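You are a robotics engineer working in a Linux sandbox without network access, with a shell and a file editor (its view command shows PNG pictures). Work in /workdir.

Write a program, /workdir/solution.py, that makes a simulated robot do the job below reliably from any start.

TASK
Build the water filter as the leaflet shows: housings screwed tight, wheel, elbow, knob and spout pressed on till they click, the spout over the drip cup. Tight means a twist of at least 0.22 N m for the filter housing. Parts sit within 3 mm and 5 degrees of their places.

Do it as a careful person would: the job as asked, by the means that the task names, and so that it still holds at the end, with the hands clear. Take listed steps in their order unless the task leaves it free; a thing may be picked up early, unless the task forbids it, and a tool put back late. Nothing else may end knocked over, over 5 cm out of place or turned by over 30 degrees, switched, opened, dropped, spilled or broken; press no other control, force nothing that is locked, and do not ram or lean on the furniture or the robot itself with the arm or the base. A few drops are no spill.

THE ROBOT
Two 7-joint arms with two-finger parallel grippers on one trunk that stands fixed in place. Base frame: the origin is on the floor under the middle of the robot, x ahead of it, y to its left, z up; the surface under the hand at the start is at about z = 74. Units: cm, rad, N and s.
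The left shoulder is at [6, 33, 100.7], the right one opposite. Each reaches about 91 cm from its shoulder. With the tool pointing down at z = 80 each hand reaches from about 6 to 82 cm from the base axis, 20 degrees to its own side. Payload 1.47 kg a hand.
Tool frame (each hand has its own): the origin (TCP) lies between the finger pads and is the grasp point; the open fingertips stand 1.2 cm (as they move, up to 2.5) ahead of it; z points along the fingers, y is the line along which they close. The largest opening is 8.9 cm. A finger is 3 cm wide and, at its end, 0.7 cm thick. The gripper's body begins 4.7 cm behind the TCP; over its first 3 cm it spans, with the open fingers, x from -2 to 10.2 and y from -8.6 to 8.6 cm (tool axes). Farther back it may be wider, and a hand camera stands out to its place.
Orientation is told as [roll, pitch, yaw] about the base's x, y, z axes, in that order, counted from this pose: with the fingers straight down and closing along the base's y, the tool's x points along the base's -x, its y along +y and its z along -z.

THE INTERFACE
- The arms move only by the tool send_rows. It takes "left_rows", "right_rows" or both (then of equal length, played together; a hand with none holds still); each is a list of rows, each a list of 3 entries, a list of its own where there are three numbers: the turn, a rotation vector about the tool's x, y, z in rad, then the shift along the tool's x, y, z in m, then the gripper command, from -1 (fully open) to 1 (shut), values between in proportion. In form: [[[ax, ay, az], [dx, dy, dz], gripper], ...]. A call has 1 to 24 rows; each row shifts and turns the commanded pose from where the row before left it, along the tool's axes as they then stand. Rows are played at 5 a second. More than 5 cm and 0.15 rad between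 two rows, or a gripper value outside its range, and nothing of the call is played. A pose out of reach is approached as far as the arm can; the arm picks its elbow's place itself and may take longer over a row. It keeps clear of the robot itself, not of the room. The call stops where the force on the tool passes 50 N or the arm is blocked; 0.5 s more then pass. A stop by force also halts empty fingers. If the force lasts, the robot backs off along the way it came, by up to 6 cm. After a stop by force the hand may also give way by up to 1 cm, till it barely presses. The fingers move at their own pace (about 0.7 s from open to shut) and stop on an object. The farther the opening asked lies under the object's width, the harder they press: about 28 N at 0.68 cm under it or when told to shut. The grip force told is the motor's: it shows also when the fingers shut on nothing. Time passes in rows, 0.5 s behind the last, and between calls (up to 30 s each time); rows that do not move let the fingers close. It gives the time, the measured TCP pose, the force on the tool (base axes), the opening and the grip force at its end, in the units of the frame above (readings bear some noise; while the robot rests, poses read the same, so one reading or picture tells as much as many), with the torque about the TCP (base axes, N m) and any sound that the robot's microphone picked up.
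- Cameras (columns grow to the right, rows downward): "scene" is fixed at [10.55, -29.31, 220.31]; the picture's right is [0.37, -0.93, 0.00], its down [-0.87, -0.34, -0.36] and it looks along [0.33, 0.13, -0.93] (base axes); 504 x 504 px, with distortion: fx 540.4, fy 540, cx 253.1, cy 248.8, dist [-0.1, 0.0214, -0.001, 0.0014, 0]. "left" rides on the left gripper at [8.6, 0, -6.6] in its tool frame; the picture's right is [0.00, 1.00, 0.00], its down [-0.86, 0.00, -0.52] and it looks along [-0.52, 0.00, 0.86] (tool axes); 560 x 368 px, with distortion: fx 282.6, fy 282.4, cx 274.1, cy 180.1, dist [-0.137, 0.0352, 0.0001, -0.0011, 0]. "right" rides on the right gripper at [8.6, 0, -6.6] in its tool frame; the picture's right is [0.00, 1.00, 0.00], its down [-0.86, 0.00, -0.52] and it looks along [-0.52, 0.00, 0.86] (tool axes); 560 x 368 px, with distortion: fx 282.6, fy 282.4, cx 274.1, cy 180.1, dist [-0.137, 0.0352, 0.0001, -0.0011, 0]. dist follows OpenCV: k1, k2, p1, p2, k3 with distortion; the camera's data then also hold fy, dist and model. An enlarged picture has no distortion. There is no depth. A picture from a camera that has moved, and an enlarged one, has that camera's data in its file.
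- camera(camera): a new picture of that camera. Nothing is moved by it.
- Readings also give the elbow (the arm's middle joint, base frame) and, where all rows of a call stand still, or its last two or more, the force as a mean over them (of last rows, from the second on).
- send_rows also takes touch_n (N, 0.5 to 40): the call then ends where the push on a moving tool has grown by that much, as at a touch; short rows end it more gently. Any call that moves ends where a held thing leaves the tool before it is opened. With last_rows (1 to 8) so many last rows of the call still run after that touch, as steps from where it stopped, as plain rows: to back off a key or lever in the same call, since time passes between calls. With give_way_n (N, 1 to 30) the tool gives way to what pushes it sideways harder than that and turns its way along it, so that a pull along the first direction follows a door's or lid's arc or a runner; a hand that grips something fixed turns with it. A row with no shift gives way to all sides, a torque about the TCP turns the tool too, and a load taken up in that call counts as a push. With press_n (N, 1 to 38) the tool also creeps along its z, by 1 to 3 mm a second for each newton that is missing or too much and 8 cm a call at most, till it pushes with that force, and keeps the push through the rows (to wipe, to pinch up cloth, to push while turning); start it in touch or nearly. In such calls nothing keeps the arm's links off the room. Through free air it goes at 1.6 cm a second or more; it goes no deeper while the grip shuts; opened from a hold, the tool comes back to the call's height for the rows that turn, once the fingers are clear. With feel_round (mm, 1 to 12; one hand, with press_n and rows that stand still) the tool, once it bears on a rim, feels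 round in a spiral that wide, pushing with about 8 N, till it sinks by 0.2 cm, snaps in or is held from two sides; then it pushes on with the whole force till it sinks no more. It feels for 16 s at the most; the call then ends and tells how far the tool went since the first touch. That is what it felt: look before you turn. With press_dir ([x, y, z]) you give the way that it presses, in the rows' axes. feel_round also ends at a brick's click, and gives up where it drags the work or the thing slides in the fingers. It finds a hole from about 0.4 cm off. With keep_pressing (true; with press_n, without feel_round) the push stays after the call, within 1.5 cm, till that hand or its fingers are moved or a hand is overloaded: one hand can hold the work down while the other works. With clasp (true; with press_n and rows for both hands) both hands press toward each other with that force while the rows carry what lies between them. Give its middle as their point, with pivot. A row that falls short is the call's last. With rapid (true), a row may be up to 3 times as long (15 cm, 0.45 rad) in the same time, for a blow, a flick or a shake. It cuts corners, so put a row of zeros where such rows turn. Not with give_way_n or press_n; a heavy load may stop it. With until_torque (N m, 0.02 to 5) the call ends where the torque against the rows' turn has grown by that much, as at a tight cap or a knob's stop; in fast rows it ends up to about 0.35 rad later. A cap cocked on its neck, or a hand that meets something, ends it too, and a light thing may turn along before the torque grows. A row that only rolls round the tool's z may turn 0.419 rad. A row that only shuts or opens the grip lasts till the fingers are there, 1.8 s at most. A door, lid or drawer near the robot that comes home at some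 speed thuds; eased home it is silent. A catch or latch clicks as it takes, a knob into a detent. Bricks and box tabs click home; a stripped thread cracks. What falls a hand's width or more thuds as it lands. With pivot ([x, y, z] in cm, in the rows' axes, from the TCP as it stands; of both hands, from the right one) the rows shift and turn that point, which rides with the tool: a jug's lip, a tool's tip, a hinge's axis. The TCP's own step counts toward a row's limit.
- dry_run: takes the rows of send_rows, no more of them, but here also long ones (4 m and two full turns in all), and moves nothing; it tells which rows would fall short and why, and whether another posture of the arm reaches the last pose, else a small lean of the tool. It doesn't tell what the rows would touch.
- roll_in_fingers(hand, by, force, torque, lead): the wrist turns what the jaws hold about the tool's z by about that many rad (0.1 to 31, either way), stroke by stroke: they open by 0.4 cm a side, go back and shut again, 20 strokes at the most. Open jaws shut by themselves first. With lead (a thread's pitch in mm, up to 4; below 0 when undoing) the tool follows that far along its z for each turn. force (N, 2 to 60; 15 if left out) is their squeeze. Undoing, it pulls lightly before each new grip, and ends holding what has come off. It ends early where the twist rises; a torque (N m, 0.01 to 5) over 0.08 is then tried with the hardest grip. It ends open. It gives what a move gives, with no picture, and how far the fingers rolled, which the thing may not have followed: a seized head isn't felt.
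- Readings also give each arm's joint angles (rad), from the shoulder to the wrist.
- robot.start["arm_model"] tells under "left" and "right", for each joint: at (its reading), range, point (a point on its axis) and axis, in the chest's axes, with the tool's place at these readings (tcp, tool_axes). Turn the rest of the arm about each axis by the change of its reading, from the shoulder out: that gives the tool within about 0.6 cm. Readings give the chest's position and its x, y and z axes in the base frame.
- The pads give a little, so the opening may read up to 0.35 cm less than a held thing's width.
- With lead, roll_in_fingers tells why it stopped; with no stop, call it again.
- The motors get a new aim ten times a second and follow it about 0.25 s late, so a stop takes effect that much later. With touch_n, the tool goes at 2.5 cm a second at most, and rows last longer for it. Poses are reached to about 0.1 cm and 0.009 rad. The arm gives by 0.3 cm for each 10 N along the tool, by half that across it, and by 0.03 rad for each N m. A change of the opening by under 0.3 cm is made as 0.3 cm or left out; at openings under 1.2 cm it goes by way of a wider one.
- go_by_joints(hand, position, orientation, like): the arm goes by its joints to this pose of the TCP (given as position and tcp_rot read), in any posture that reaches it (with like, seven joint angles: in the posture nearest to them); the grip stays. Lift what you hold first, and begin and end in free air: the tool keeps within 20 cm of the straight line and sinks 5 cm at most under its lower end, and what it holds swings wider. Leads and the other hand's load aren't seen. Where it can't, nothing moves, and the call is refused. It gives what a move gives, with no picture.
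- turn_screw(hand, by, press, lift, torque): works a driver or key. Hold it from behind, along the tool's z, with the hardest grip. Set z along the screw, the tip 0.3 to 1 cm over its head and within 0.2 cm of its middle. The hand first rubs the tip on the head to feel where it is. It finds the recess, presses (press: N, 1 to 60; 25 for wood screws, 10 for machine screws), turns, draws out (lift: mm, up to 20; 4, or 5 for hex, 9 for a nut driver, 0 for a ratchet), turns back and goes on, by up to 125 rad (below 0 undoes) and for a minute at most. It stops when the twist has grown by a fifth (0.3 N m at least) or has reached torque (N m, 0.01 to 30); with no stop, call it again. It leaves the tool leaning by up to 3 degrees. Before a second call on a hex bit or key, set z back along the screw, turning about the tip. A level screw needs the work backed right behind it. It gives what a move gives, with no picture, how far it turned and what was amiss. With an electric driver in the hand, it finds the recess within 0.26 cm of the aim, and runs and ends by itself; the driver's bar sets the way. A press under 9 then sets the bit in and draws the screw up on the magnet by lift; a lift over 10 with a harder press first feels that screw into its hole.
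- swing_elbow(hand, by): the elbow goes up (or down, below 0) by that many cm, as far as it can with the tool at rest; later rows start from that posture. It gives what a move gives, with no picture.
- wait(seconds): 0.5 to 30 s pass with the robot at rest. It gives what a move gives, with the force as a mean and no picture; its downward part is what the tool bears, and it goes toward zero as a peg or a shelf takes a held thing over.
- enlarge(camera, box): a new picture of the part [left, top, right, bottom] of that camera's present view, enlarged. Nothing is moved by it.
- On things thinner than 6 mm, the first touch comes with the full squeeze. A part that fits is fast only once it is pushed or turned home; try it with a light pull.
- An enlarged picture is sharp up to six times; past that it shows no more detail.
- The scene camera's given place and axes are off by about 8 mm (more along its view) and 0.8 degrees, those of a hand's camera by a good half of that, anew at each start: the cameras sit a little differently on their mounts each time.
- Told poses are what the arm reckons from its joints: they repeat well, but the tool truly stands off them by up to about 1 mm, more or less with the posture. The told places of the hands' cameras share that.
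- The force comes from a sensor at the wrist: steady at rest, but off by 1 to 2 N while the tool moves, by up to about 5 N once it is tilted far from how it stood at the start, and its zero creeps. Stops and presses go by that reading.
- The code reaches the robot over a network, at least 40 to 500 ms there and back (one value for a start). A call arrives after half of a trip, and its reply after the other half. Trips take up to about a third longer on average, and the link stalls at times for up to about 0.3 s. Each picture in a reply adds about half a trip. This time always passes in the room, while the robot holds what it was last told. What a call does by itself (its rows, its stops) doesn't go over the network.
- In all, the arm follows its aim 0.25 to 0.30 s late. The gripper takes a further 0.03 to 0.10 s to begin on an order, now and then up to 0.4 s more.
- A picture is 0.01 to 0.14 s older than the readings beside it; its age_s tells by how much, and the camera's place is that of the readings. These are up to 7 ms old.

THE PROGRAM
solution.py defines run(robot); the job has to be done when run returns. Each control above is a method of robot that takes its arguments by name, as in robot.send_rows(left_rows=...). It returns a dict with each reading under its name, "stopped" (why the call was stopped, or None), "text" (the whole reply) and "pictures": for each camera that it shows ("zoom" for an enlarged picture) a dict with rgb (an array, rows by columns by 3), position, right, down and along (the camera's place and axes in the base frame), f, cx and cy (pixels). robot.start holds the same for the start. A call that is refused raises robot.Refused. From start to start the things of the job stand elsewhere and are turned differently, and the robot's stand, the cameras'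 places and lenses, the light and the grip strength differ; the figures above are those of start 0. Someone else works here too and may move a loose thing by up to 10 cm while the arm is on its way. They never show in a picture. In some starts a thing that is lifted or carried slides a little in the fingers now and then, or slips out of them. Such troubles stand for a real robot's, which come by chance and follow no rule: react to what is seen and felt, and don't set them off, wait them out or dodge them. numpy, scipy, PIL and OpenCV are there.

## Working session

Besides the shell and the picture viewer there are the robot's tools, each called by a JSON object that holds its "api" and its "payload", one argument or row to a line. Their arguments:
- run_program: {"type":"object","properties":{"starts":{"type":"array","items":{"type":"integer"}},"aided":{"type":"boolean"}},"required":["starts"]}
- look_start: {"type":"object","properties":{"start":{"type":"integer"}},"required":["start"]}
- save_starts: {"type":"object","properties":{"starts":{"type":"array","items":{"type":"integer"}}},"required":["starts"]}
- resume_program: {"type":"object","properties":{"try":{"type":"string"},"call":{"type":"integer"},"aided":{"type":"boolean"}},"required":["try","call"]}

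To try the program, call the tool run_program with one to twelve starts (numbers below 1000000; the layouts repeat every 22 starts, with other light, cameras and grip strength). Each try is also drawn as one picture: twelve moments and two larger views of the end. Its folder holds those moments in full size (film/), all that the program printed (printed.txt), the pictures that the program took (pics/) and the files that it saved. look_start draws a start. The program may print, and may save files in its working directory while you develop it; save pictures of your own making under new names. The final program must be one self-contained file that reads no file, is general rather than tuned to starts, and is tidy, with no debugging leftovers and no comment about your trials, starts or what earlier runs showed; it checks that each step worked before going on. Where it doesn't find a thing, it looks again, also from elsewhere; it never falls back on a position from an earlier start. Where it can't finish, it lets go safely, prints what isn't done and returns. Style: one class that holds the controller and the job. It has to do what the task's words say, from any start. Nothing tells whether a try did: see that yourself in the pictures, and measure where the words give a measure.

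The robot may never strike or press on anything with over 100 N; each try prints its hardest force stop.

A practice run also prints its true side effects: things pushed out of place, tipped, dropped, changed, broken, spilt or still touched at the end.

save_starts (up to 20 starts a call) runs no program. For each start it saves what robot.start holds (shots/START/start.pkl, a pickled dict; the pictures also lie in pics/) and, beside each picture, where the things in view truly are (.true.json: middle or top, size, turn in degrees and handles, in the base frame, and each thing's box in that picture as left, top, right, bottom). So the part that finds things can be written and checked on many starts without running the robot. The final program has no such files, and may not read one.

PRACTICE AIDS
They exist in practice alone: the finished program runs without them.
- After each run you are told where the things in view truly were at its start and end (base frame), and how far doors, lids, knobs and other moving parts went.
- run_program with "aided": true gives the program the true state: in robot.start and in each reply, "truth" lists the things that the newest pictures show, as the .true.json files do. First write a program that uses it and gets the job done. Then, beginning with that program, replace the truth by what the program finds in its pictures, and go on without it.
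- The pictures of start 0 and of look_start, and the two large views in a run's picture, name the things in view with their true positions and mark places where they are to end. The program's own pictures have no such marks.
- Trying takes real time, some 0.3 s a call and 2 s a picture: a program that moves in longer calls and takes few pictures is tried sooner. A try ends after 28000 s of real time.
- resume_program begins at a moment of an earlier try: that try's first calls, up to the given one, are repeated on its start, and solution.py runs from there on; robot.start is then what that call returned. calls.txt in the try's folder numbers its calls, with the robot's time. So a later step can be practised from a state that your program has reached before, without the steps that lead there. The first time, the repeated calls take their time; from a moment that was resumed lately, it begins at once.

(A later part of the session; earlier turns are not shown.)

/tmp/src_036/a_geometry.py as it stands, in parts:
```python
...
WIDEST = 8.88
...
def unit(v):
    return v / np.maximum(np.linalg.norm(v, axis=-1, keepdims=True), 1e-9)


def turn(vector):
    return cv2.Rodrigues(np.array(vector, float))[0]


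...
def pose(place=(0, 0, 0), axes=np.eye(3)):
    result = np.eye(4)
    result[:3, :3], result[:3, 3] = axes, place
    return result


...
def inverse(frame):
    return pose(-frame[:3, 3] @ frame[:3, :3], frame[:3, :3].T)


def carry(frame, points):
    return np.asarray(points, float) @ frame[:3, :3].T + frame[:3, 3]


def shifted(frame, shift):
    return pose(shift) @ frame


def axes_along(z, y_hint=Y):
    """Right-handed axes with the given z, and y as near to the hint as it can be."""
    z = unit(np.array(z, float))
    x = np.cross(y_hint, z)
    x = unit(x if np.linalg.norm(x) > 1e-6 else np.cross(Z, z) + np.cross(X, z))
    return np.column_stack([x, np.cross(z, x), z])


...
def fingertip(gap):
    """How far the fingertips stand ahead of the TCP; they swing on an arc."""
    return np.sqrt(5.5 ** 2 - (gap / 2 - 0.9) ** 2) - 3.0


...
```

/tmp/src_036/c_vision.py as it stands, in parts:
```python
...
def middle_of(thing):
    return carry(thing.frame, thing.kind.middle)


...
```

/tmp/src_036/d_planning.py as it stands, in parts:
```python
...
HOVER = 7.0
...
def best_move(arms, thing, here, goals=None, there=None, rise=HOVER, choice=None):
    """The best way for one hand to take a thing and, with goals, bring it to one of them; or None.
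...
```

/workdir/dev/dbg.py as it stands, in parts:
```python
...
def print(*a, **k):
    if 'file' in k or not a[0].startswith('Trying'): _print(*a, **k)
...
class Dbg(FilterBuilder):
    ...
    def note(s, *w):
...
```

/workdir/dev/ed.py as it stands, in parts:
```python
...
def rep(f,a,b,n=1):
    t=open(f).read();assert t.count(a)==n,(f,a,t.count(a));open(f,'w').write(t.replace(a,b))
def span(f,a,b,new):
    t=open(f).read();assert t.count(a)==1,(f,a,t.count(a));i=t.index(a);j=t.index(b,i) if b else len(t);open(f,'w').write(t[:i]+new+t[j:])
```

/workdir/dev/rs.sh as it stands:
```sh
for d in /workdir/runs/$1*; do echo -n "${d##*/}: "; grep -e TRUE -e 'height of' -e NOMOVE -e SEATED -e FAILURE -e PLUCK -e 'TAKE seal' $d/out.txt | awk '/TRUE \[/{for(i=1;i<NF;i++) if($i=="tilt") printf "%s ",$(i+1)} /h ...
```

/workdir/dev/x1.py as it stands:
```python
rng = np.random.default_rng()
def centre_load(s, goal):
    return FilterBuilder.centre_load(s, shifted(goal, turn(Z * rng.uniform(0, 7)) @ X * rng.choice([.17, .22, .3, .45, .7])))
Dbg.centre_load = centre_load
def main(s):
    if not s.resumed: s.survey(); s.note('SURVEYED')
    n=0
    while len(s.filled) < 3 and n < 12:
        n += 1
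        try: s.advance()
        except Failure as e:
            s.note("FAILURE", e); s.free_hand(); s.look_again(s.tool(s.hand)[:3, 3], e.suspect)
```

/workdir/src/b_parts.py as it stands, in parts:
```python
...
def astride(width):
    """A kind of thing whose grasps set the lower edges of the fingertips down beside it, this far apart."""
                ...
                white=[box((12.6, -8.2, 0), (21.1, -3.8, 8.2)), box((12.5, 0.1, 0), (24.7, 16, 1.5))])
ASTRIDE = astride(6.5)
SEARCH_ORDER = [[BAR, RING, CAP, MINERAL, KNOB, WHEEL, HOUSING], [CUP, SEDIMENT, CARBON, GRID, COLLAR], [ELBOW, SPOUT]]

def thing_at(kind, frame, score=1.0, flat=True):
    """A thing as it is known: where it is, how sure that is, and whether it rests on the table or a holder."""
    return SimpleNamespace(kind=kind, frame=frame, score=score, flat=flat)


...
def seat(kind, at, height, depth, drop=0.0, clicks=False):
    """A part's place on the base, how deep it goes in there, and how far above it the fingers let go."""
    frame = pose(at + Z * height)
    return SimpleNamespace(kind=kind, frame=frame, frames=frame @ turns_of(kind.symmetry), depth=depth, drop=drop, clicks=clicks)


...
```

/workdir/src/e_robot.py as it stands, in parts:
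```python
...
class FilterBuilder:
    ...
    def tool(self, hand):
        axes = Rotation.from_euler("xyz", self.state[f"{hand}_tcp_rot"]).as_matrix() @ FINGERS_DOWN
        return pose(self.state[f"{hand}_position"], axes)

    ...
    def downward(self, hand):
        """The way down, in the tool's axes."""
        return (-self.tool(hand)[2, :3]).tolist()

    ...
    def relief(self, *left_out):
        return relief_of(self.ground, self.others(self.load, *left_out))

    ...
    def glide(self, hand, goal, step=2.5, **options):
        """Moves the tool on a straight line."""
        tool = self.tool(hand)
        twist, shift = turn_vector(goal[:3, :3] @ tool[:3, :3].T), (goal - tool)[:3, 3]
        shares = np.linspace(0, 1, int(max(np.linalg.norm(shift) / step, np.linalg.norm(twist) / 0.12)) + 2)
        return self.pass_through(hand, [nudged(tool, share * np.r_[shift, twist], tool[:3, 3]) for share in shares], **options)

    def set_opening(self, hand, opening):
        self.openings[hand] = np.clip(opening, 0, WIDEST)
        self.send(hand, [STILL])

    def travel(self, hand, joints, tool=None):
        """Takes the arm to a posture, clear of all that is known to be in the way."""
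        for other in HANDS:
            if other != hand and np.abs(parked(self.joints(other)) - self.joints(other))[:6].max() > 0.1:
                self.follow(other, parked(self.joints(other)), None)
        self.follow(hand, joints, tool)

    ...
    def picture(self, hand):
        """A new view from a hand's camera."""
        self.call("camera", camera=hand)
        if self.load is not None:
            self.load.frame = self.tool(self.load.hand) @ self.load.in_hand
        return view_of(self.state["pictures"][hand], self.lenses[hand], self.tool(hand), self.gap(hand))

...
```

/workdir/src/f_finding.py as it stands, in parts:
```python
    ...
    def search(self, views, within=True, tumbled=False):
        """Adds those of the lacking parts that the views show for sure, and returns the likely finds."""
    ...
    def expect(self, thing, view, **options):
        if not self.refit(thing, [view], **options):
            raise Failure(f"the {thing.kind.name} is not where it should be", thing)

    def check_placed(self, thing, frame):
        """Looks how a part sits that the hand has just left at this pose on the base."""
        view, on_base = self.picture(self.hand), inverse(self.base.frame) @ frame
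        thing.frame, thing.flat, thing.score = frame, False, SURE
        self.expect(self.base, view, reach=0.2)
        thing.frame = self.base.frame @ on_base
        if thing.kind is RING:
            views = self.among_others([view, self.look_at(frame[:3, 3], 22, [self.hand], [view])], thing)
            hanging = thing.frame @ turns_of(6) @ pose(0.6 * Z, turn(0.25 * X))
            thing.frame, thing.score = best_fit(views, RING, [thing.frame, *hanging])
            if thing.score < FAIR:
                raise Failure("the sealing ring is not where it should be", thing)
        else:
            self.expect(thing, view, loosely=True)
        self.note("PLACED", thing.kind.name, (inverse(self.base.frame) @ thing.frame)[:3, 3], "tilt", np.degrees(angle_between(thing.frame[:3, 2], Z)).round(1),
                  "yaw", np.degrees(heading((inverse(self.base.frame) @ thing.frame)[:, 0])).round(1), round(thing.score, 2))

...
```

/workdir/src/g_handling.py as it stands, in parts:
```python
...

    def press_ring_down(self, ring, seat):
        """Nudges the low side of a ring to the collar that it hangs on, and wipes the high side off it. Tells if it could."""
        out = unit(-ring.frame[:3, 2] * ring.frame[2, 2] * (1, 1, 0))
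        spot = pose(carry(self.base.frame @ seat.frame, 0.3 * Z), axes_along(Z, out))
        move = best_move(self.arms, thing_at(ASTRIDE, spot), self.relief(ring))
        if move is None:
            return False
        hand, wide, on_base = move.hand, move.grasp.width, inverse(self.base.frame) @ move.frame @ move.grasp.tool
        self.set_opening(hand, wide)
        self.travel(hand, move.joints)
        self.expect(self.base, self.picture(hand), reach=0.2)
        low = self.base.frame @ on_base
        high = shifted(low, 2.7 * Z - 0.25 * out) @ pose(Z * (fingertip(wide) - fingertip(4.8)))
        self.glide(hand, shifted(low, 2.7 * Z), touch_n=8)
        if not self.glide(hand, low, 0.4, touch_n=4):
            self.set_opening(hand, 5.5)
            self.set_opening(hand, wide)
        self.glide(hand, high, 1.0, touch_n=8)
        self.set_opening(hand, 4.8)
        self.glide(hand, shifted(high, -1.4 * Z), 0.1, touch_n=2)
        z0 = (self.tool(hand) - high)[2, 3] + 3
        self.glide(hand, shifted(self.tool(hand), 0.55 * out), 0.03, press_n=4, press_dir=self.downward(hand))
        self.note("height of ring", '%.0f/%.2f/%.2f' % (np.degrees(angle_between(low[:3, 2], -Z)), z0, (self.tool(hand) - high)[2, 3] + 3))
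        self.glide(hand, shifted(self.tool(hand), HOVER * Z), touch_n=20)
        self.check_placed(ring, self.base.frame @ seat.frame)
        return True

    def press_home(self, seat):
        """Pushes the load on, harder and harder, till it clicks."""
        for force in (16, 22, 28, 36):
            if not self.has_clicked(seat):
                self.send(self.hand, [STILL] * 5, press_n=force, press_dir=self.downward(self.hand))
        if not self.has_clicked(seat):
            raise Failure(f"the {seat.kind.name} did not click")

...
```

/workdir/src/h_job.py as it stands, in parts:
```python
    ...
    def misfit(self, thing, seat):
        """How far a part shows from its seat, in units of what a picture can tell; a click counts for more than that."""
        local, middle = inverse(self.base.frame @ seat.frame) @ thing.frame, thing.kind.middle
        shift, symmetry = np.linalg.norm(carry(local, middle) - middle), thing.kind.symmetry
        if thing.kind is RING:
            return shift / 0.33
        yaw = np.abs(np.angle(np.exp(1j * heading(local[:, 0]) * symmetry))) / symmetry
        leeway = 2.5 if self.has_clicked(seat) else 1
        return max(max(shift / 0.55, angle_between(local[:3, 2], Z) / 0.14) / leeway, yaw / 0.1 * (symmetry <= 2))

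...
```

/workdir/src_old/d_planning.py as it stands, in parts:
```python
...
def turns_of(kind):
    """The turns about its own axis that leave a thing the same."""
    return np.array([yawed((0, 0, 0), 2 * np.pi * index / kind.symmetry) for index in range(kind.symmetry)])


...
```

```bash
cd /workdir; sed -n '/TAKE sealing/,$p' runs/043_start49/out.txt | grep -v -e "go_b" -e route -e " pic " -e "refit [^sb]" -e "load" | cut -c1-170 | head -150
```

```text
    TAKE sealing ring left cost 0.1 lean 0 w 0.98 [55.49 31.49 75.2 ]
41 send l  p [49.28  1.01 85.56] F [ 0.5  0.  -0.2] M [-0.02  0.05 -0.03] g 3.35 0.1 
    refit sealing ring [-0.03  0.01  0.  ] 0.86
44 send l {'touch_n': 12} p [53.84 32.98 81.22] F [-0.4  0.  -0.3] M [ 0.   -0.06  0.  ] g 3.35 0.1 
45 send l {'touch_n': 6} p [53.88 33.18 77.79] F [-0.1 -0.3  0.1] M [ 0.05 -0.02  0.  ] g 3.35 0.1 
46 send l  p [53.87 33.18 77.79] F [ 0.  -0.3  0. ] M [ 0.05 -0.01  0.  ] g 0.97 28.2 
47 send l {'touch_n': 15} p [53.88 33.18 84.74] F [ 0.  -0.5 -0.2] M [ 0.08  0.01 -0.01] g 0.97 27.8 
    refit base [-0.03 -0.01  0.  ] 0.66
    off [-0.04 -0.13 -2.99]
50 send l {'touch_n': 8} p [58.37 -6.46 81.71] F [ 0.  -0.1  0.3] M [ 0.02 -0.01 -0.01] g 0.97 27.8 
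    refit base [-0.02 -0.01  0.  ] 0.7
    off [-0.04  0.06 -0.7 ]
52 send l {'touch_n': 8} p [58.38 -6.42 81.47] F [-0.3  0.  -0.4] M [ 0.01 -0.05  0.  ] g 0.97 27.8 
53 send l {'touch_n': 5} p [58.36 -6.41 81.02] F [ 0.  -0.2 -0.1] M [ 0.04  0.   -0.01] g 0.97 28.0 
    height [0.02 0.01 0.03]
54 send l {'touch_n': 5} p [58.91 -6.32 81.05] F [ 0.   0.1 -0.1] M [-0.01 -0.01  0.  ] g 0.97 27.9 
55 send l {'touch_n': 5} p [58.9  -6.4  81.01] F [ 0.  -0.2 -0.1] M [0.03 0.   0.  ] g 0.97 27.7 
56 send l {'touch_n': 5} p [59.07 -6.29 81.  ] F [-0.1  0.2 -0.1] M [-0.02 -0.02  0.  ] g 0.97 27.8 
57 send l {'touch_n': 5} p [59.02 -6.38 81.  ] F [-0.1  0.  -0.1] M [ 0.01 -0.02  0.  ] g 0.97 28.1 
58 send l  p [59.01 -6.4  81.03] F [ 0.2 -0.2 -0.1] M [ 0.04  0.03 -0.01] g 1.44 0.1 
59 send l {'touch_n': 6} p [58.97 -6.38 87.99] F [-0.1  0.  -0.1] M [ 0.01 -0.01 -0.01] g 1.44 0.1 
    refit base [0.03 0.01 0.  ] 0.74
    PLACED sealing ring [-11.27   0.61   3.87] tilt 23.4 yaw -63.3 0.9
    TRUE [-11.31   0.47   4.2 ] z [2.3 6. ] tilt 24 yaw 46.0
    PLUCK sealing ring 7.3
    TAKE sealing ring left cost 7.3 lean 0 w 5.5 [59.03 -4.14 77.87]
63 send l  p [58.49 -4.57 90.1 ] F [-0.3  0.2  0. ] M [-0.02 -0.04 -0.01] g 7.88 0.0 
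    refit sealing ring [0.04 0.02 0.  ] 0.77
66 send l {'touch_n': 12} p [59.12 -4.14 83.07] F [-0.1  0.1  0.2] M [-0.01 -0.01 -0.01] g 7.88 0.1 
67 send l {'touch_n': 6} p [59.21 -4.08 79.65] F [-0.1 -0.1  0. ] M [ 0.02 -0.01 -0.01] g 7.88 0.0 
68 send l  p [59.2  -4.09 79.66] F [-0.1  0.  -0.1] M [ 0.   -0.01 -0.01] g 5.54 27.9 
69 send l {'touch_n': 15} p [59.15 -4.15 82.17] F [-0.3  0.2 -0.1] M [-0.03 -0.03 -0.01] g 0.0 17.3 stopped in row 2 (left hand): the held thing left the tool
    FAILURE the sealing ring did not come up
70 send l  p [59.16 -4.16 82.17] F [-0.2  0.1 -0.3] M [ 0.   -0.02 -0.01] g 6.32 0.2 
71 send l {'touch_n': 15} p [59.16 -4.13 89.2 ] F [ 0.  -0.2 -0.1] M [ 0.04  0.   -0.01] g 6.32 0.0 
    refit base [0. 0. 0.] 0.74
    refit sealing ring [-0.04 -0.26  0.  ] 0.83
    refit sealing ring [-0.08 -0.3   0.  ] 0.78
    refit sediment cartridge [-0.16  0.13  0.  ] 0.67
    refit spout collar [-0.27 -0.1   0.  ] 0.68
    FALLEN sealing ring [59.78 -4.5  77.91] tilt 21.0 0.84 flat False reach 14
    TRUE ([59.8, -4.5, 78.2], 24) ([55.5, 24.0, 75.4], 0) ([55.5, 16.5, 75.4], 0)
    found sealing ring
    FALLEN sealing ring [59.83 -4.48 78.11] tilt 24.0 0.82 flat False reach 3
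    TRUE ([59.8, -4.5, 78.2], 24) ([55.5, 24.0, 75.4], 0) ([55.5, 16.5, 75.4], 0)
    PLUCK sealing ring 7.4
    TAKE sealing ring left cost 7.4 lean 0 w 5.6 [59.75 -4.46 77.93]
82 send l  p [57.   -7.39 90.43] F [-0.6  0.2 -0.1] M [-0.01 -0.08 -0.03] g 8.03 0.1 
    refit sealing ring [ 0.01 -0.    0.  ] 0.88
85 send l {'touch_n': 12} p [59.79 -4.51 83.16] F [-0.6  0.1  0.2] M [-0.01 -0.07 -0.01] g 8.03 0.1 
86 send l {'touch_n': 6} p [59.82 -4.55 79.68] F [-0.5  0.  -0.2] M [ 0.   -0.07 -0.01] g 8.03 0.0 
87 send l  p [59.82 -4.55 79.72] F [-0.4  0.1 -0.3] M [ 0.01 -0.05 -0.01] g 5.58 27.5 
88 send l {'touch_n': 15} p [59.89 -4.52 86.74] F [-0.4  0.2 -0.4] M [-0.02 -0.05 -0.01] g 2.42 26.0 
    FAILURE the sealing ring did not come up
89 send l  p [59.88 -4.51 86.75] F [-0.2  0.1 -0.3] M [-0.01 -0.02 -0.01] g 6.32 0.2 
90 send l {'touch_n': 15} p [59.89 -4.54 93.72] F [-0.2  0.2  0. ] M [-0.02 -0.03  0.  ] g 6.32 0.1 
    refit base [-0.02  0.02  0.  ] 0.7
    refit sealing ring [-0.02  0.23  0.  ] 0.71
    refit sealing ring [ 0.09 -0.12  0.  ] 0.76
    refit sediment cartridge [-0.    0.04  0.  ] 0.68
    refit spout collar [0.54 0.43 0.  ] 0.66
    FALLEN sealing ring [59.7  -4.29 78.01] tilt 22.0 0.83 flat False reach 14
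    TRUE ([59.7, -4.3, 78.2], 24) ([55.5, 24.0, 75.4], 0) ([55.5, 16.5, 75.4], 0)
    found sealing ring
    FALLEN sealing ring [59.66 -4.29 78.07] tilt 24.0 0.88 flat False reach 3
    TRUE ([59.7, -4.3, 78.2], 24) ([55.5, 24.0, 75.4], 0) ([55.5, 16.5, 75.4], 0)
    PLUCK sealing ring 7.4
    TAKE sealing ring left cost 7.4 lean 0 w 5.6 [59.58 -4.28 77.89]
101 send l  p [60.8   2.4  89.18] F [ 0.  -0.1 -0.1] M [0.01 0.   0.  ] g 8.03 0.1 
    refit sealing ring [-0.03  0.02  0.  ] 0.88
104 send l {'touch_n': 12} p [59.59 -4.22 83.06] F [-0.3  0.   0. ] M [ 0.01 -0.06  0.  ] g 8.03 0.0 
105 send l {'touch_n': 6} p [59.61 -4.22 79.7 ] F [-0.4  0.2 -0.3] M [-0.01 -0.07  0.  ] g 8.03 0.1 
106 send l  p [59.63 -4.23 79.7 ] F [-0.3 -0.3  0.1] M [ 0.   -0.05  0.  ] g 5.58 27.1 
107 send l {'touch_n': 15} p [59.6  -4.27 83.16] F [-0.3  0.1 -0.1] M [ 0.01 -0.05  0.  ] g 0.0 9.9 stopped in row 3 (left hand): the held thing left the tool
    FAILURE the sealing ring did not come up
108 send l  p [59.58 -4.28 83.16] F [-0.4  0.3 -0.2] M [-0.03 -0.06  0.  ] g 6.4 0.1 
109 send l {'touch_n': 15} p [59.59 -4.27 90.19] F [-0.4  0.2 -0.1] M [-0.02 -0.06 -0.01] g 6.4 0.1 
    refit base [0.06 0.03 0.  ] 0.73
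    refit sealing ring [ 0.04 -0.27  0.  ] 0.81
    refit sealing ring [-0.07  0.07  0.  ] 0.76
    refit sediment cartridge [ 0.   -0.09  0.  ] 0.65
    FALLEN sealing ring [59.83 -3.63 77.93] tilt 19.0 0.83 flat False reach 14
    TRUE ([59.9, -3.6, 78.2], 24) ([55.5, 24.0, 75.4], 0) ([55.5, 16.5, 75.4], 0)
    found sealing ring
    FALLEN sealing ring [59.86 -3.59 78.07] tilt 24.0 0.85 flat False reach 3
    TRUE ([59.9, -3.6, 78.2], 24) ([55.5, 24.0, 75.4], 0) ([55.5, 16.5, 75.4], 0)
120 send l  p [60.81  0.03 90.5 ] F [-0.1  0.  -0.2] M [ 0.   -0.03  0.  ] g 6.4 0.0 
    refit base [-0.05 -0.01  0.  ] 0.64
123 send l {'touch_n': 8} p [58.15 -3.13 82.16] F [-0.6  0.1 -0.1] M [ 0.01 -0.08 -0.02] g 6.4 0.1 
124 send l {'touch_n': 4} p [58.33 -3.07 79.7 ] F [-0.9  0.   1.2] M [ 0.   -0.13 -0.03] g 6.44 0.3 stopped in row 7 (left hand): TOUCH
125 send l {'touch_n': 8} p [58.53 -2.98 82.44] F [-0.3 -0.1 -0.2] M [ 0.04 -0.04 -0.01] g 6.4 0.0 
126 send l  p [58.51 -3.   82.43] F [-0.4  0.  -0.1] M [ 0.02 -0.07 -0.02] g 4.8 0.1 
127 send l {'touch_n': 2} p [58.54 -3.12 80.96] F [-0.6  0.  -0.1] M [ 0.01 -0.09 -0.02] g 4.8 0.0 
128 send l {'press_n': 4} p [58.2  -3.22 79.48] F [0.1 0.8 4.9] M [ 0.17 -0.21  0.  ] g 4.84 1.3 
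    height of ring 15/1.55/0.07
129 send l {'touch_n': 20} p [58.03 -3.24 86.21] F [-0.4  0.  -0.2] M [ 0.02 -0.07 -0.02] g 4.8 0.1 
    refit base [0.01 0.01 0.  ] 0.62
    FAILURE the sealing ring is not where it should be
133 send l {'touch_n': 15} p [58.97 -4.03 97.08] F [-0.1  0.1 -0.1] M [-0.01 -0.02 -0.01] g 4.8 0.0 
    FALLEN sealing ring [59.36 -3.32 78.15] tilt 8.0 0.8 flat False reach 3
    TRUE ([59.4, -3.1, 78.2], 24) ([55.5, 24.0, 75.4], 0) ([55.5, 16.5, 75.4], 0)
    refit base [0.02 0.02 0.  ] 0.72
    refit sealing ring [-0.   -0.04  0.  ] 0.79
    refit sealing ring [0.04 0.31 0.  ] 0.79
    refit spout collar [0.19 0.09 0.  ] 0.66
    swings [0.61 0.38 0.45 0.36 0.32] [  0.66  -5.68   4.17 -17.17  17.06]
    refit spout [-0.04  0.04  0.  ] 0.61
    refit sealing ring [-0.04  0.   -0.55] 0.8
144 send l  p [56.3  -4.08 98.81] F [-0.3  0.   0.1] M [ 0.01 -0.06 -0.01] g 6.51 0.2 
    refit base [-0.03 -0.03  0.  ] 0.62
147 send l {'touch_n': 8} p [58.14 -3.11 82.1 ] F [-0.4  0.   0.4] M [-0.01 -0.08 -0.03] g 6.51 0.0 
148 send l {'touch_n': 4} p [58.17 -3.24 79.7 ] F [ 0.2 -0.2  1.2] M [-0.02 -0.1  -0.03] g 6.51 0.6 stopped in row 7 (left hand): TOUCH
149 send l {'touch_n': 8} p [58.4  -3.   82.36] F [-0.6  0.1 -0.3] M [ 0.01 -0.1  -0.03] g 6.51 0.0 
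150 send l  p [58.37 -3.02 82.36] F [-0.4  0.1 -0.2] M [ 0.   -0.07 -0.02] g 4.8 0.1 
151 send l {'touch_n': 2} p [58.39 -3.12 81.08] F [-0.2 -0.2 -0.1] M [ 0.04 -0.03 -0.01] g 4.8 0.0 
152 send l {'press_n': 4} p [58.13 -3.25 79.66] F [1.  1.7 3.6] M [ 0.13 -0.17 -0.01] g 4.88 1.5 
    height of ring 15/1.67/0.25
153 send l {'touch_n': 20} p [57.94 -3.32 86.43] F [-0.3  0.  -0.1] M [ 0.02 -0.04 -0.03] g 4.8 0.0 
    refit base [ 0.01 -0.01  0.  ] 0.63
    FAILURE the sealing ring is not where it should be
157 send l {'touch_n': 15} p [59.04 -4.04 97.09] F [-0.1  0.1 -0.3] M [ 0.   -0.01  0.  ] g 4.8 0.0 
    FALLEN sealing ring [59.45 -3.28 78.05] tilt 24.0 0.87 flat False reach 3
    TRUE ([59.4, -3.3, 78.2], 24) ([55.5, 24.0, 75.4], 0) ([55.5, 16.5, 75.4], 0)
    refit base [0.03 0.03 0.  ] 0.73
    refit sealing ring [ 0.01 -0.01  0.  ] 0.8
    refit sealing ring [ 0.02 -0.02  0.  ] 0.8
    refit spout collar [0.04 0.07 0.  ] 0.64
    swings [0.62 0.37 0.26 0.34 0.3 ] [ -0.06  -6.43   6.45 -17.13  18.41]
    refit spout [-0.02 -0.06  0.  ] 0.62
    refit sealing ring [-0.01 -0.04 -0.01] 0.83
168 send l  p [56.41 -4.1  98.77] F [-0.3 -0.1 -0.2] M [ 0.03 -0.05 -0.01] g 6.51 0.0 
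    refit base [-0.02 -0.03  0.  ] 0.7
171 send l {'touch_n': 8} p [58.6  -3.97 81.74] F [-0.2 -0.1 -0.4] M [ 0.02 -0.03 -0.01] g 6.51 0.0 
172 send l {'touch_n': 4} p [58.67 -4.12 79.36] F [-0.5  0.   1. ] M [ 0.03 -0.05  0.  ] g 6.51 0.1 stopped in row 7 (left hand): TOUCH
173 send l {'touch_n': 8} p [58.77 -3.82 82.14] F [-0.6 -0.1 -0.4] M [ 0.02 -0.09 -0.02] g 6.51 0.0 
174 send l  p [58.76 -3.83 82.1 ] F [-0.5 -0.1 -0.4] M [ 0.03 -0.08 -0.02] g 4.8 0.1 
175 send l {'touch_n': 2} p [58.78 -3.84 80.8 ] F [-0.4 -0.2 -0.2] M [ 0.04 -0.07 -0.01] g 4.8 0.1 
176 send l {'press_n': 4} p [58.61 -4.   79.86] F [1.  2.4 3.4] M [ 0.16 -0.19 -0.01] g 4.88 2.3 
    height of ring 0/1.71/0.77
177 send l {'touch_n': 20} p [58.39 -4.16 86.52] F [-0.2  0.1 -0.3] M [ 0.   -0.03 -0.01] g 4.8 0.0 
    refit base [-0.02  0.    0.  ] 0.68
    FAILURE the sealing ring is not where it should be
181 send l {'touch_n': 15} p [59.08 -4.05 97.1 ] F [-0.4 -0.2 -0.6] M [ 0.04 -0.06 -0.02] g 4.8 0.0 
    FALLEN sealing ring [59.38 -3.35 78.07] tilt 24.0 0.87 flat False reach 3
    TRUE ([59.4, -3.3, 78.2], 24) ([55.5, 24.0, 75.4], 0) ([55.5, 16.5, 75.4], 0)
    refit base [0.04 0.03 0.  ] 0.73
    refit sealing ring [-0.  0.  0.] 0.79
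    refit sealing ring [-0.01  0.01  0.  ] 0.79
    refit spout collar [ 0.01 -0.    0.  ] 0.64
    swings [0.65 0.38 0.29 0.37 0.32] [  0.04  -6.27   7.83 -17.13  18.37]
```

```bash
cd /workdir/dev; cat > e72.py <<'E'
from ed import *
rep(B,'ASTRIDE = astride(6.5)\n','')
span(G,'    def press_ring_down(self','    def press_home(','''    def press_ring_down(self, ring, seat):
        """Nudges the low side of a ring to the collar that it hangs on, and wipes the high side off it. Tells if it could."""
        out, middle = unit(-ring.frame[:3, 2] * ring.frame[2, 2] * (1, 1, 0)), carry(self.base.frame, seat.frame[:3, 3])
        astray = max((middle - middle_of(ring)) @ out, 0)
        wide, move = round(min(6.2 + 2 * astray, WIDEST), 1), None
        for height in (0.3, 2.2):
            spot = thing_at(astride(wide), pose(middle + height * Z, axes_along(Z, out)))
            move = move or best_move(self.arms, spot, self.relief(ring))
        if move is None:
            return False
        hand, on_base = move.hand, inverse(self.base.frame) @ move.frame @ move.grasp.tool
        self.set_opening(hand, wide)
        self.travel(hand, move.joints)
        self.expect(self.base, self.picture(hand), reach=0.2)
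        low, height = self.base.frame @ on_base, move.frame[2, 3] - middle[2]
        high = shifted(low, (3 - height) * Z)
        self.glide(hand, high, touch_n=8)
        if height < 1 and not self.glide(hand, low, 0.4, touch_n=4):
            self.set_opening(hand, 5.5)
            self.set_opening(hand, wide)
            astray = 0
        high = shifted(high, -(0.25 + astray) * out) @ pose(Z * (fingertip(wide) - fingertip(4.8)))
        self.glide(hand, high, 1.0, touch_n=8)
        self.set_opening(hand, 4.8)
        self.glide(hand, shifted(high, -1.4 * Z), 0.1, touch_n=2)
        self.glide(hand, shifted(self.tool(hand), (0.55 + astray) * out), 0.03, press_n=4, press_dir=self.downward(hand))
        self.note("height of ring", '%.1f/%.1f/%.2f/%.2f' % (wide, height, astray, (self.tool(hand) - high)[2, 3] + 3))
        self.glide(hand, shifted(self.tool(hand), HOVER * Z), touch_n=20)
        self.check_placed(ring, self.base.frame @ seat.frame)
        return True

''')
rep(F,'''            hanging = thing.frame @ turns_of(6) @ pose(0.6 * Z, turn(0.25 * X))
''','''            hanging = np.vstack([thing.frame @ turns_of(6) @ pose(at, turn(tilt * X))
                                 for at, tilt in ((0.6 * Z, 0.25), (Z - 0.45 * Y, 0.4))])
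''')
E
python e72.py; cd ..;  sh mk.sh dev/x1.py; sed -n '/^def best_move/,/^def /p' src/d_planning.py
```

```text
def best_move(arms, thing, here, goals=None, there=None, rise=HOVER, choice=None):
    """The best way for one hand to take a thing and, with goals, bring it to one of them; or None.

    here and there are the reliefs that hold at both ends; choice lists other grasps than those of its kind.
    """
    frames, moves = thing.frame @ thing.kind.twins, []
    for hand, arm in arms.items():
        grasps = [grasp for grasp in choice or thing.kind.grasps if all(
            within_reach(arm, ends @ grasp.tool).any() for ends in (frames, goals) if ends is not None)]
        for batch in (grasps[first:first + 8] for first in range(0, len(grasps), 8)):
            if moves and min(move.cost for move in moves) < batch[0].cost + 2:
                break
            costs, starts, postures = reach_for(arm, here, frames, batch, (0, 1.0, 2.4), HOVER)
            costs[[cost < BLOCKED and not lifts_off(thing, thing.frame @ grasp.tool, grasp.width + 1)
                   for cost, grasp in zip(costs, batch)]] = BLOCKED
            live, ends = np.flatnonzero(costs < BLOCKED), np.zeros(len(batch), int)
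            if len(live) and goals is not None:
                leaving, ends[live], _ = reach_for(arm, there, goals, [batch[index] for index in live], (0, 0.7), rise)
                costs[live] += leaving
            moves += [SimpleNamespace(cost=cost + grasp.cost, thing=thing, hand=hand, grasp=grasp, frame=frames[start],
                                      joints=joints, goal=None if goals is None else goals[end])
                      for cost, grasp, start, joints, end in zip(costs, batch, starts, postures, ends) if cost < BLOCKED]
    return cheapest(moves)


def next_kit(views, room):
```

{"api": "run_program", "payload": {
  "starts": [53,54,49,55],
  "aided": true
}}

```text
start 53: the program ran to its end; ended at 263 s after 146 calls; force stops 0; side effects: none; picture: runs/044_start53/film.png
truly, at the start (base frame, cm): water filter base middle [60.7, -3.5, 76.4], turned -92.0 degrees; sealing ring middle [56.0, 36.4, 75.4], turned 103.0 degrees; sediment cartridge middle [49.0, 31.8, 77.5], turned 105.0 degrees; cartridge cap middle [80.7, -32.6, 75.1], turned -126.0 degrees; sealing ring middle [57.7, 29.1, 75.4], turned 103.0 degrees; carbon cartridge middle [41.9, 6.4, 77.5], turned 17.0 degrees; cartridge cap middle [55.5, -26.7, 75.1], turned 142.0 degrees; sealing ring middle [59.3, 21.8, 75.4], turned 103.0 degrees; mineral cartridge middle [46.5, 16.0, 77.5], turned -50.0 degrees; cartridge cap middle [60.7, -35.4, 75.1], turned 100.0 degrees; top bar middle [75.8, -5.2, 75.4], turned -92.0 degrees; spout collar middle [44.3, -3.5, 75.0], turned -20.0 degrees; drip cup middle [33.6, -22.0, 75.1], turned -12.0 degrees; drip grid middle [42.8, -35.8, 75.3], turned 92.0 degrees; filter housing middle [69.8, 24.6, 76.7], turned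 -133.0 degrees; filter housing middle [74.6, 36.7, 76.7], turned 159.0 degrees
truly, at the end (base frame, cm): water filter base middle [60.7, -3.5, 76.4], turned -92.0 degrees; sealing ring middle [65.2, 7.1, 77.0], turned -34.0 degrees; sediment cartridge middle [49.0, 31.8, 77.5], turned 105.0 degrees; cartridge cap middle [80.7, -32.6, 75.1], turned -126.0 degrees; sealing ring middle [64.6, -9.4, 77.0], turned 89.0 degrees; carbon cartridge middle [41.9, 6.4, 77.5], turned 17.0 degrees; cartridge cap middle [55.5, -26.7, 75.1], turned 142.0 degrees; sealing ring middle [64.8, -1.2, 77.0], turned -80.0 degrees; mineral cartridge middle [46.5, 16.0, 77.5], turned -50.0 degrees; cartridge cap middle [60.7, -35.4, 75.1], turned 100.0 degrees; top bar middle [75.8, -5.2, 75.4], turned -92.0 degrees; spout collar middle [44.3, -3.5, 75.0], turned -20.0 degrees; drip cup middle [33.6, -22.0, 75.1], turned -12.0 degrees; drip grid middle [42.8, -35.8, 75.3], turned 92.0 degrees; filter housing middle [76.3, 25.1, 76.7], turned 97.0 degrees; filter housing middle [74.6, 36.7, 76.7], turned 159.0 degrees

start 54: the program ran to its end; ended at 318 s after 181 calls; force stops 0; side effects: none; picture: runs/044_start54/film.png
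truly, at the start (base frame, cm): water filter base middle [49.5, 1.7, 76.4], turned -172.0 degrees; sealing ring middle [60.8, 31.6, 75.4], turned 68.0 degrees; sediment cartridge middle [74.0, 9.3, 77.5], turned 4.0 degrees; cartridge cap middle [66.0, -13.3, 75.1], turned -150.0 degrees; sealing ring middle [58.0, 24.6, 75.4], turned 68.0 degrees; carbon cartridge middle [72.1, 36.3, 77.5], turned 15.0 degrees; cartridge cap middle [84.1, -33.5, 75.1], turned -143.0 degrees; sealing ring middle [55.3, 17.6, 75.4], turned 68.0 degrees; mineral cartridge middle [45.7, 23.0, 77.5], turned -135.0 degrees; cartridge cap middle [90.3, -43.2, 75.1], turned -47.0 degrees; top bar middle [74.7, -6.6, 75.4], turned -77.0 degrees; spout collar middle [53.0, -17.5, 75.0], turned -96.0 degrees; drip cup middle [48.0, -43.1, 75.1], turned 97.0 degrees; drip grid middle [56.3, -36.9, 75.3], turned -166.0 degrees; filter housing middle [43.1, 34.8, 76.7], turned 115.0 degrees; filter housing middle [74.8, 25.1, 76.7], turned 83.0 degrees
truly, at the end (base frame, cm): water filter base middle [49.5, 1.8, 76.4], turned -172.0 degrees; sealing ring middle [44.2, -3.1, 77.0], turned -149.0 degrees; sediment cartridge middle [74.0, 9.3, 77.5], turned 4.0 degrees; cartridge cap middle [66.0, -13.3, 75.1], turned -150.0 degrees; sealing ring middle [60.7, -0.7, 77.0], turned -166.0 degrees; carbon cartridge middle [72.1, 36.3, 77.5], turned 15.0 degrees; cartridge cap middle [84.1, -33.5, 75.1], turned -143.0 degrees; sealing ring middle [52.6, -1.9, 77.0], turned -135.0 degrees; mineral cartridge middle [45.7, 23.0, 77.5], turned -135.0 degrees; cartridge cap middle [90.3, -43.2, 75.1], turned -47.0 degrees; top bar middle [74.7, -6.6, 75.4], turned -77.0 degrees; spout collar middle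 [53.0, -17.5, 75.0], turned -96.0 degrees; drip cup middle [48.0, -43.1, 75.1], turned 97.0 degrees; drip grid middle [56.3, -36.9, 75.3], turned -166.0 degrees; filter housing middle [43.1, 34.8, 76.7], turned 115.0 degrees; filter housing middle [74.8, 25.1, 76.7], turned 83.0 degrees

start 49: the program ran to its end; ended at 280 s after 138 calls; force stops 0; side effects: none; picture: runs/044_start49/film.png
truly, at the start (base frame, cm): water filter base middle [48.1, 0.7, 76.4], turned 176.0 degrees; sealing ring middle [55.5, 31.5, 75.4], turned 90.0 degrees; sediment cartridge middle [41.5, 26.2, 77.5], turned -103.0 degrees; cartridge cap middle [47.4, -17.8, 75.1], turned -156.0 degrees; sealing ring middle [55.5, 24.0, 75.4], turned 90.0 degrees; carbon cartridge middle [46.8, 17.0, 77.5], turned 91.0 degrees; cartridge cap middle [52.0, -32.7, 75.1], turned -168.0 degrees; sealing ring middle [55.5, 16.5, 75.4], turned 90.0 degrees; mineral cartridge middle [62.9, 21.1, 77.5], turned 116.0 degrees; cartridge cap middle [64.0, -21.5, 75.1], turned 43.0 degrees; top bar middle [73.4, -5.8, 75.4], turned -92.0 degrees; spout collar middle [35.4, -34.8, 75.0], turned 66.0 degrees; drip cup middle [85.1, -33.4, 75.1], turned -178.0 degrees; drip grid middle [63.0, -37.2, 75.3], turned -55.0 degrees; filter housing middle [66.7, 33.7, 76.7], turned -96.0 degrees; filter housing middle [89.0, 29.1, 76.7], turned -88.0 degrees
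truly, at the end (base frame, cm): water filter base middle [48.0, 0.7, 76.4], turned 176.0 degrees; sealing ring middle [50.2, -3.5, 77.0], turned -138.0 degrees; sediment cartridge middle [41.5, 26.2, 77.5], turned -103.0 degrees; cartridge cap middle [47.4, -17.8, 75.1], turned -156.0 degrees; sealing ring middle [58.5, -4.1, 77.0], turned -169.0 degrees; carbon cartridge middle [46.8, 17.0, 77.5], turned 91.0 degrees; cartridge cap middle [52.0, -32.7, 75.1], turned -168.0 degrees; sealing ring middle [41.9, -3.0, 77.0], turned -108.0 degrees; mineral cartridge middle [62.9, 21.1, 77.5], turned 116.0 degrees; cartridge cap middle [64.0, -21.5, 75.1], turned 43.0 degrees; top bar middle [73.4, -5.8, 75.4], turned -92.0 degrees; spout collar middle [35.4, -34.8, 75.0], turned 66.0 degrees; drip cup middle [85.1, -33.4, 75.1], turned -178.0 degrees; drip grid middle [63.0, -37.2, 75.3], turned -55.0 degrees; filter housing middle [66.7, 33.7, 76.7], turned -96.0 degrees; filter housing middle [89.0, 29.1, 76.7], turned -88.0 degrees

start 55: the program ran to its end; ended at 312 s after 161 calls; force stops 0; side effects: none; picture: runs/044_start55/film.png
truly, at the start (base frame, cm): water filter base middle [62.6, -8.4, 76.4], turned 97.0 degrees; sealing ring middle [43.1, 30.2, 75.4], turned 107.0 degrees; sediment cartridge middle [75.1, 17.9, 77.5], turned -129.0 degrees; cartridge cap middle [35.5, -16.4, 75.1], turned -32.0 degrees; sealing ring middle [45.2, 23.0, 75.4], turned 107.0 degrees; carbon cartridge middle [40.0, -7.5, 77.5], turned 85.0 degrees; cartridge cap middle [64.3, -34.3, 75.1], turned -21.0 degrees; sealing ring middle [47.4, 15.9, 75.4], turned 107.0 degrees; mineral cartridge middle [61.8, 36.2, 77.5], turned 175.0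 degrees; cartridge cap middle [58.0, -46.0, 75.1], turned -35.0 degrees; top bar middle [75.4, -8.5, 75.4], turned -90.0 degrees; spout collar middle [83.7, -44.3, 75.0], turned 168.0 degrees; drip cup middle [55.4, -36.5, 75.1], turned -167.0 degrees; drip grid middle [46.9, -42.1, 75.3], turned -126.0 degrees; filter housing middle [88.3, 29.2, 76.7], turned 145.0 degrees; filter housing middle [65.1, 22.7, 76.7], turned 79.0 degrees
truly, at the end (base frame, cm): water filter base middle [62.6, -8.4, 76.4], turned 97.0 degrees; sealing ring middle [58.9, -11.3, 77.0], turned 175.0 degrees; sediment cartridge middle [75.1, 17.9, 77.5], turned -129.0 degrees; cartridge cap middle [35.5, -16.4, 75.1], turned -32.0 degrees; sealing ring middle [57.8, -3.2, 77.0], turned 173.0 degrees; carbon cartridge middle [40.0, -7.5, 77.5], turned 85.0 degrees; cartridge cap middle [64.3, -34.3, 75.1], turned -21.0 degrees; sealing ring middle [59.8, -19.6, 77.0], turned 113.0 degrees; mineral cartridge middle [61.8, 36.2, 77.5], turned 175.0 degrees; cartridge cap middle [58.0, -46.0, 75.1], turned -35.0 degrees; top bar middle [75.4, -8.5, 75.4], turned -90.0 degrees; spout collar middle [83.7, -44.3, 75.0], turned 168.0 degrees; drip cup middle [55.4, -36.5, 75.1], turned -167.0 degrees; drip grid middle [46.9, -42.1, 75.3], turned -126.0 degrees; filter housing middle [88.3, 29.2, 76.7], turned 145.0 degrees; filter housing middle [65.1, 22.7, 76.7], turned 79.0 degrees
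```

```bash
cd /workdir; sh dev/rs.sh 044
```

```text
044_start49: T 20 (6.5/0.3/0.00/0.53) 0 | T 0 | T 22 (6.8/0.3/0.00/0.51) 0 | 
044_start53: T 22 (6.4/2.2/0.12/0.46) 0 | T 23 (7.0/0.3/0.00/0.49) 0 | T 0 | 
044_start54: T 23 (7.2/0.3/0.00/0.55) 0 (6.2/0.3/0.00/0.54) 0 | T 23 (7.1/0.3/0.00/0.56) 0 (6.2/0.3/0.00/0.55) 0 | T 20 (6.4/0.3/0.00/0.54) 0 | 
044_start55: T 25 (7.6/0.3/0.00/0.52) 0 | T 20 (6.5/0.3/0.00/0.52) 0 | T 23 (7.2/0.3/0.00/0.49) 0 | 
```

```bash
cd /workdir; grep -h -A1 "PLACED seal" runs/04[234]*/out.txt runs/03[56]*/out.txt | grep -v '^--' | paste - - | grep "tilt 0 yaw" | awk '{print}' | python -c "
import sys,re,numpy as np
R=[]
for l in sys.stdin:
    m=re.search(r'ring \[(.*?)\] tilt (\S+) yaw \S+ (\S+)',l);p=np.array(m[1].split(),float)
    s=min(np.linalg.norm(p-[x,.6,2.8]) for x in (-10.83,-2.53,5.77));R.append((s,p[2],float(m[2]),float(m[3])))
R=np.array(sorted(R));print(len(R));print(R[-14:].round(2))"; grep -h -A1 "PLACED seal" runs/04[234]*/out.txt runs/03[56]*/out.txt | grep -v '^--' | paste - - | grep -v "tilt 0 yaw" | python -c "
import sys,re,numpy as np
R=[]
for l in sys.stdin:
    m=re.search(r'ring \[(.*?)\] tilt (\S+) yaw \S+ (\S+)',l)
    if not m or 'TRUE' not in l: continue
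    p=np.array(m[1].split(),float)
    s=min(np.linalg.norm(p-[x,.6,2.8]) for x in (-10.83,-2.53,5.77));R.append((s,p[2],float(m[2]),float(m[3]),float(re.findall(r'tilt (\S+)',l)[-1])))
R=np.array(sorted(R));print(len(R));print(R[:10].round(2))"
```

```text
81
[[ 0.23  2.58  3.6   0.68]
 [ 0.23  3.03 12.8   0.53]
 [ 0.25  2.57  1.4   0.84]
 [ 0.26  2.55  4.    0.68]
 [ 0.26  3.05 13.3   0.55]
 [ 0.26  2.54  1.2   0.72]
 [ 0.27  3.05 15.7   0.66]
 [ 0.27  3.07 16.7   0.53]
 [ 0.28  3.06 13.7   0.58]
 [ 0.29  2.52  1.6   0.67]
 [ 0.29  3.08 12.2   0.48]
 [ 0.3   3.09 16.9   0.53]
 [ 0.34  2.48  3.6   0.68]
 [ 0.36  2.45  2.6   0.6 ]]
82
[[ 0.52  3.32  4.7   0.79 12.  ]
 [ 0.53  3.22 12.    0.55 23.  ]
 [ 0.54  2.42  1.3   0.77 24.  ]
 [ 0.58  3.36 16.3   0.93 14.  ]
 [ 0.6   3.16 13.7   0.53 24.  ]
 [ 0.6   3.4  12.7   0.93 12.  ]
 [ 0.6   3.19 21.1   0.41 25.  ]
 [ 0.61  3.41 12.5   0.91 13.  ]
 [ 0.63  3.42 13.8   0.94 11.  ]
 [ 0.63  3.43 12.7   0.85 11.  ]]
```

```bash
cd /workdir; sed -i 's|shift / 0.33|shift / 0.42|' src/h_job.py; sh dev/dry.sh 2>&1 | tail -25 | cut -c1-200; rm -f ck/*; sh mk.sh dev/x0.py; cp -r src /tmp/src_045; cat > dev/sum.sh <<'E'
for d in /workdir/runs/$1*; do echo "== ${d##*/} $(grep -c SEATED $d/out.txt) seated; $(tail -1 $d/printed.txt | cut -c1-100) $(grep real $d/out.txt)"; grep -n -e FAILURE -e ENOUGH -e Error -e PLUCK -e PARK -e STAGE -e leant -e REFUSED -e "height of" $d/out.txt | cut -c1-140; done
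E
```

```text
22 17s [8, 21] barL3/45>(39,4,t0) cartL2/45 housL3/60 housR4/60 housL7/33 elboR11/15 elboL3/30 gridR2/30>(44,0,t0) spouR7/15
23 26s [11, 21] barR2/15>(46,2,t0) ringL0/0>(38,18,t0) housL3/60 housL7/30 elboR3/0>(46,-1,t90) elboR10/15 elboL3/15 wheeR6/15 WEAKspouR2/0TURN60 spouR2/15
24 33s [12, 21] barL2/30>(45,2,t0) housL3/60 housL5/15>(37,-12,t90) housL3/60 WEAKspouR2/0TURN60 ROUGHelboR8/30>(41,-1,t90) elboR10/15 elboL2/15 gridR1/15>(44,-0,t0) spouR2/15
25 19s [12, 21] barR1/15>(45,4,t0) elboR10/15 elboL2/15 gridR2/15>(44,-0,t0) WEAKspouR2/0TURN-68 spouR1/15
26 31s [11, 21] barL2/30>(54,3,t0) housL3/60 housL3/60 WEAKspouR2/0TURN60 elboR9/0>(46,-1,t90) elboR10/15 elboL2/15 wheeR9/30 spouR2/15
27 32s [24, 21] housR3/45 housL6/33 spouR1/15TURN-30 elboR15/15 elboR2/15 spouR1/15TURN68 gridR2/15>(45,10,t0) spouR1/15
28 33s [12, 21] barL1/15>(39,-13,t0) housL2/60 housL8/33>(50,2,t90) housR2/60 WEAKspouR2/0TURN60 ROUGHelboR9/0>(46,1,t90) elboL11/60 elboL3/15 cupR12/30 gridR1/15>(44,0,t0) spouR2/15
29 22s [11, 21] barL2/30>(44,-1,t0) ringL0/0>(52,11,t0) cartL2/45 capR4/45 housL3/60 housL9/30 WEAKspouR2/15TURN68 elboR11/45 elboL2/15 spouR1/15
30 20s [24, 21] housL3/45 elboR10/0 elboL2/15 WEAKspouR2/15TURN68 WEAKspouR3/15TURN15 cupR11/45 WEAKspouR4/30TURN-22 spouR2/15
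31 22s [12, 21] housL7/33>(39,3,t90) housL3/60 elboR10/15 elboL2/15 spouR6/15
32 28s [24, 21] WEAKspouR2/0TURN22 capR4/60 housL3/60 housL6/30 elboR9/0 elboL5/0 WEAKspouR3/0TURN-98 spouR10/15
33 19s [24, 21] housL3/45 housL3/45 housL6/30>(43,-5,t90) housL3/60 elboL9/0 elboR2/15 WEAKspouR2/0TURN68 spouR2/15
34 34s [23, 21] WEAKspouR2/0TURN60 capR5/60 housR2/60 housL6/30 elboR3/15>(46,10,t90) elboL9/0 elboR8/0 spouR2/15
35 31s [12, 21] barL2/15>(52,-0,t0) housL3/45 housL7/30 elboR14/15>(45,6,t90) elboR10/15 elboL2/15 spouR6/15
36 38s [12, 21] barL2/15>(44,-0,t0) knobL2/15>(52,0,t0) capR4/45 housR3/60 housL7/33 elboR4/15>(46,2,t90) elboR10/15 elboL2/15 spouR7/15
37 38s [12, 21] elboR11/30>(43,-1,t90) cartL3/45 elboR10/15 elboL2/15 WEAKspouR2/0TURN60 spouR2/15
38 35s [12, 21] barR1/0>(44,-1,t0) housL2/60 housL3/60 housL6/15 elboR3/0>(46,2,t90) elboR10/15 elboL2/15 WEAKspouR3/0TURN-75 WEAKspouR12/30TURN-53 collR17/45 gridR3/30>(44,-0,t0) spouR2/15
39 29s [11, 21] housL9/30 housL6/15>(48,4,t90) housL2/60 elboR10/15 elboL3/15 WEAKspouR2/15TURN68 WEAKspouR3/15TURN15 ROUGHwheeR10/15>(44,1,t0) WEAKspouR5/45TURN-23 spouR3/15
40 14s [9, 21] cartL3/45 capR9/60 housR3/60 housL3/60 housL9/15 ROUGHelboR5/0>(42,-1,t90) elboR10/15 elboL3/30 WEAKspouR2/0TURN60 spouR2/15
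41 44s [12, 21] barL1/15>(46,-6,t0) capR3/45 housL6/47>(48,7,t90) housL3/60 WEAKspouR2/15TURN68 elboR6/15>(46,2,t90) elboR10/15 elboL2/15 WEAKspouR2/15TURN-68 WEAKspouR2/15TURN68 gridR1/15>(44,0,t0) s
```

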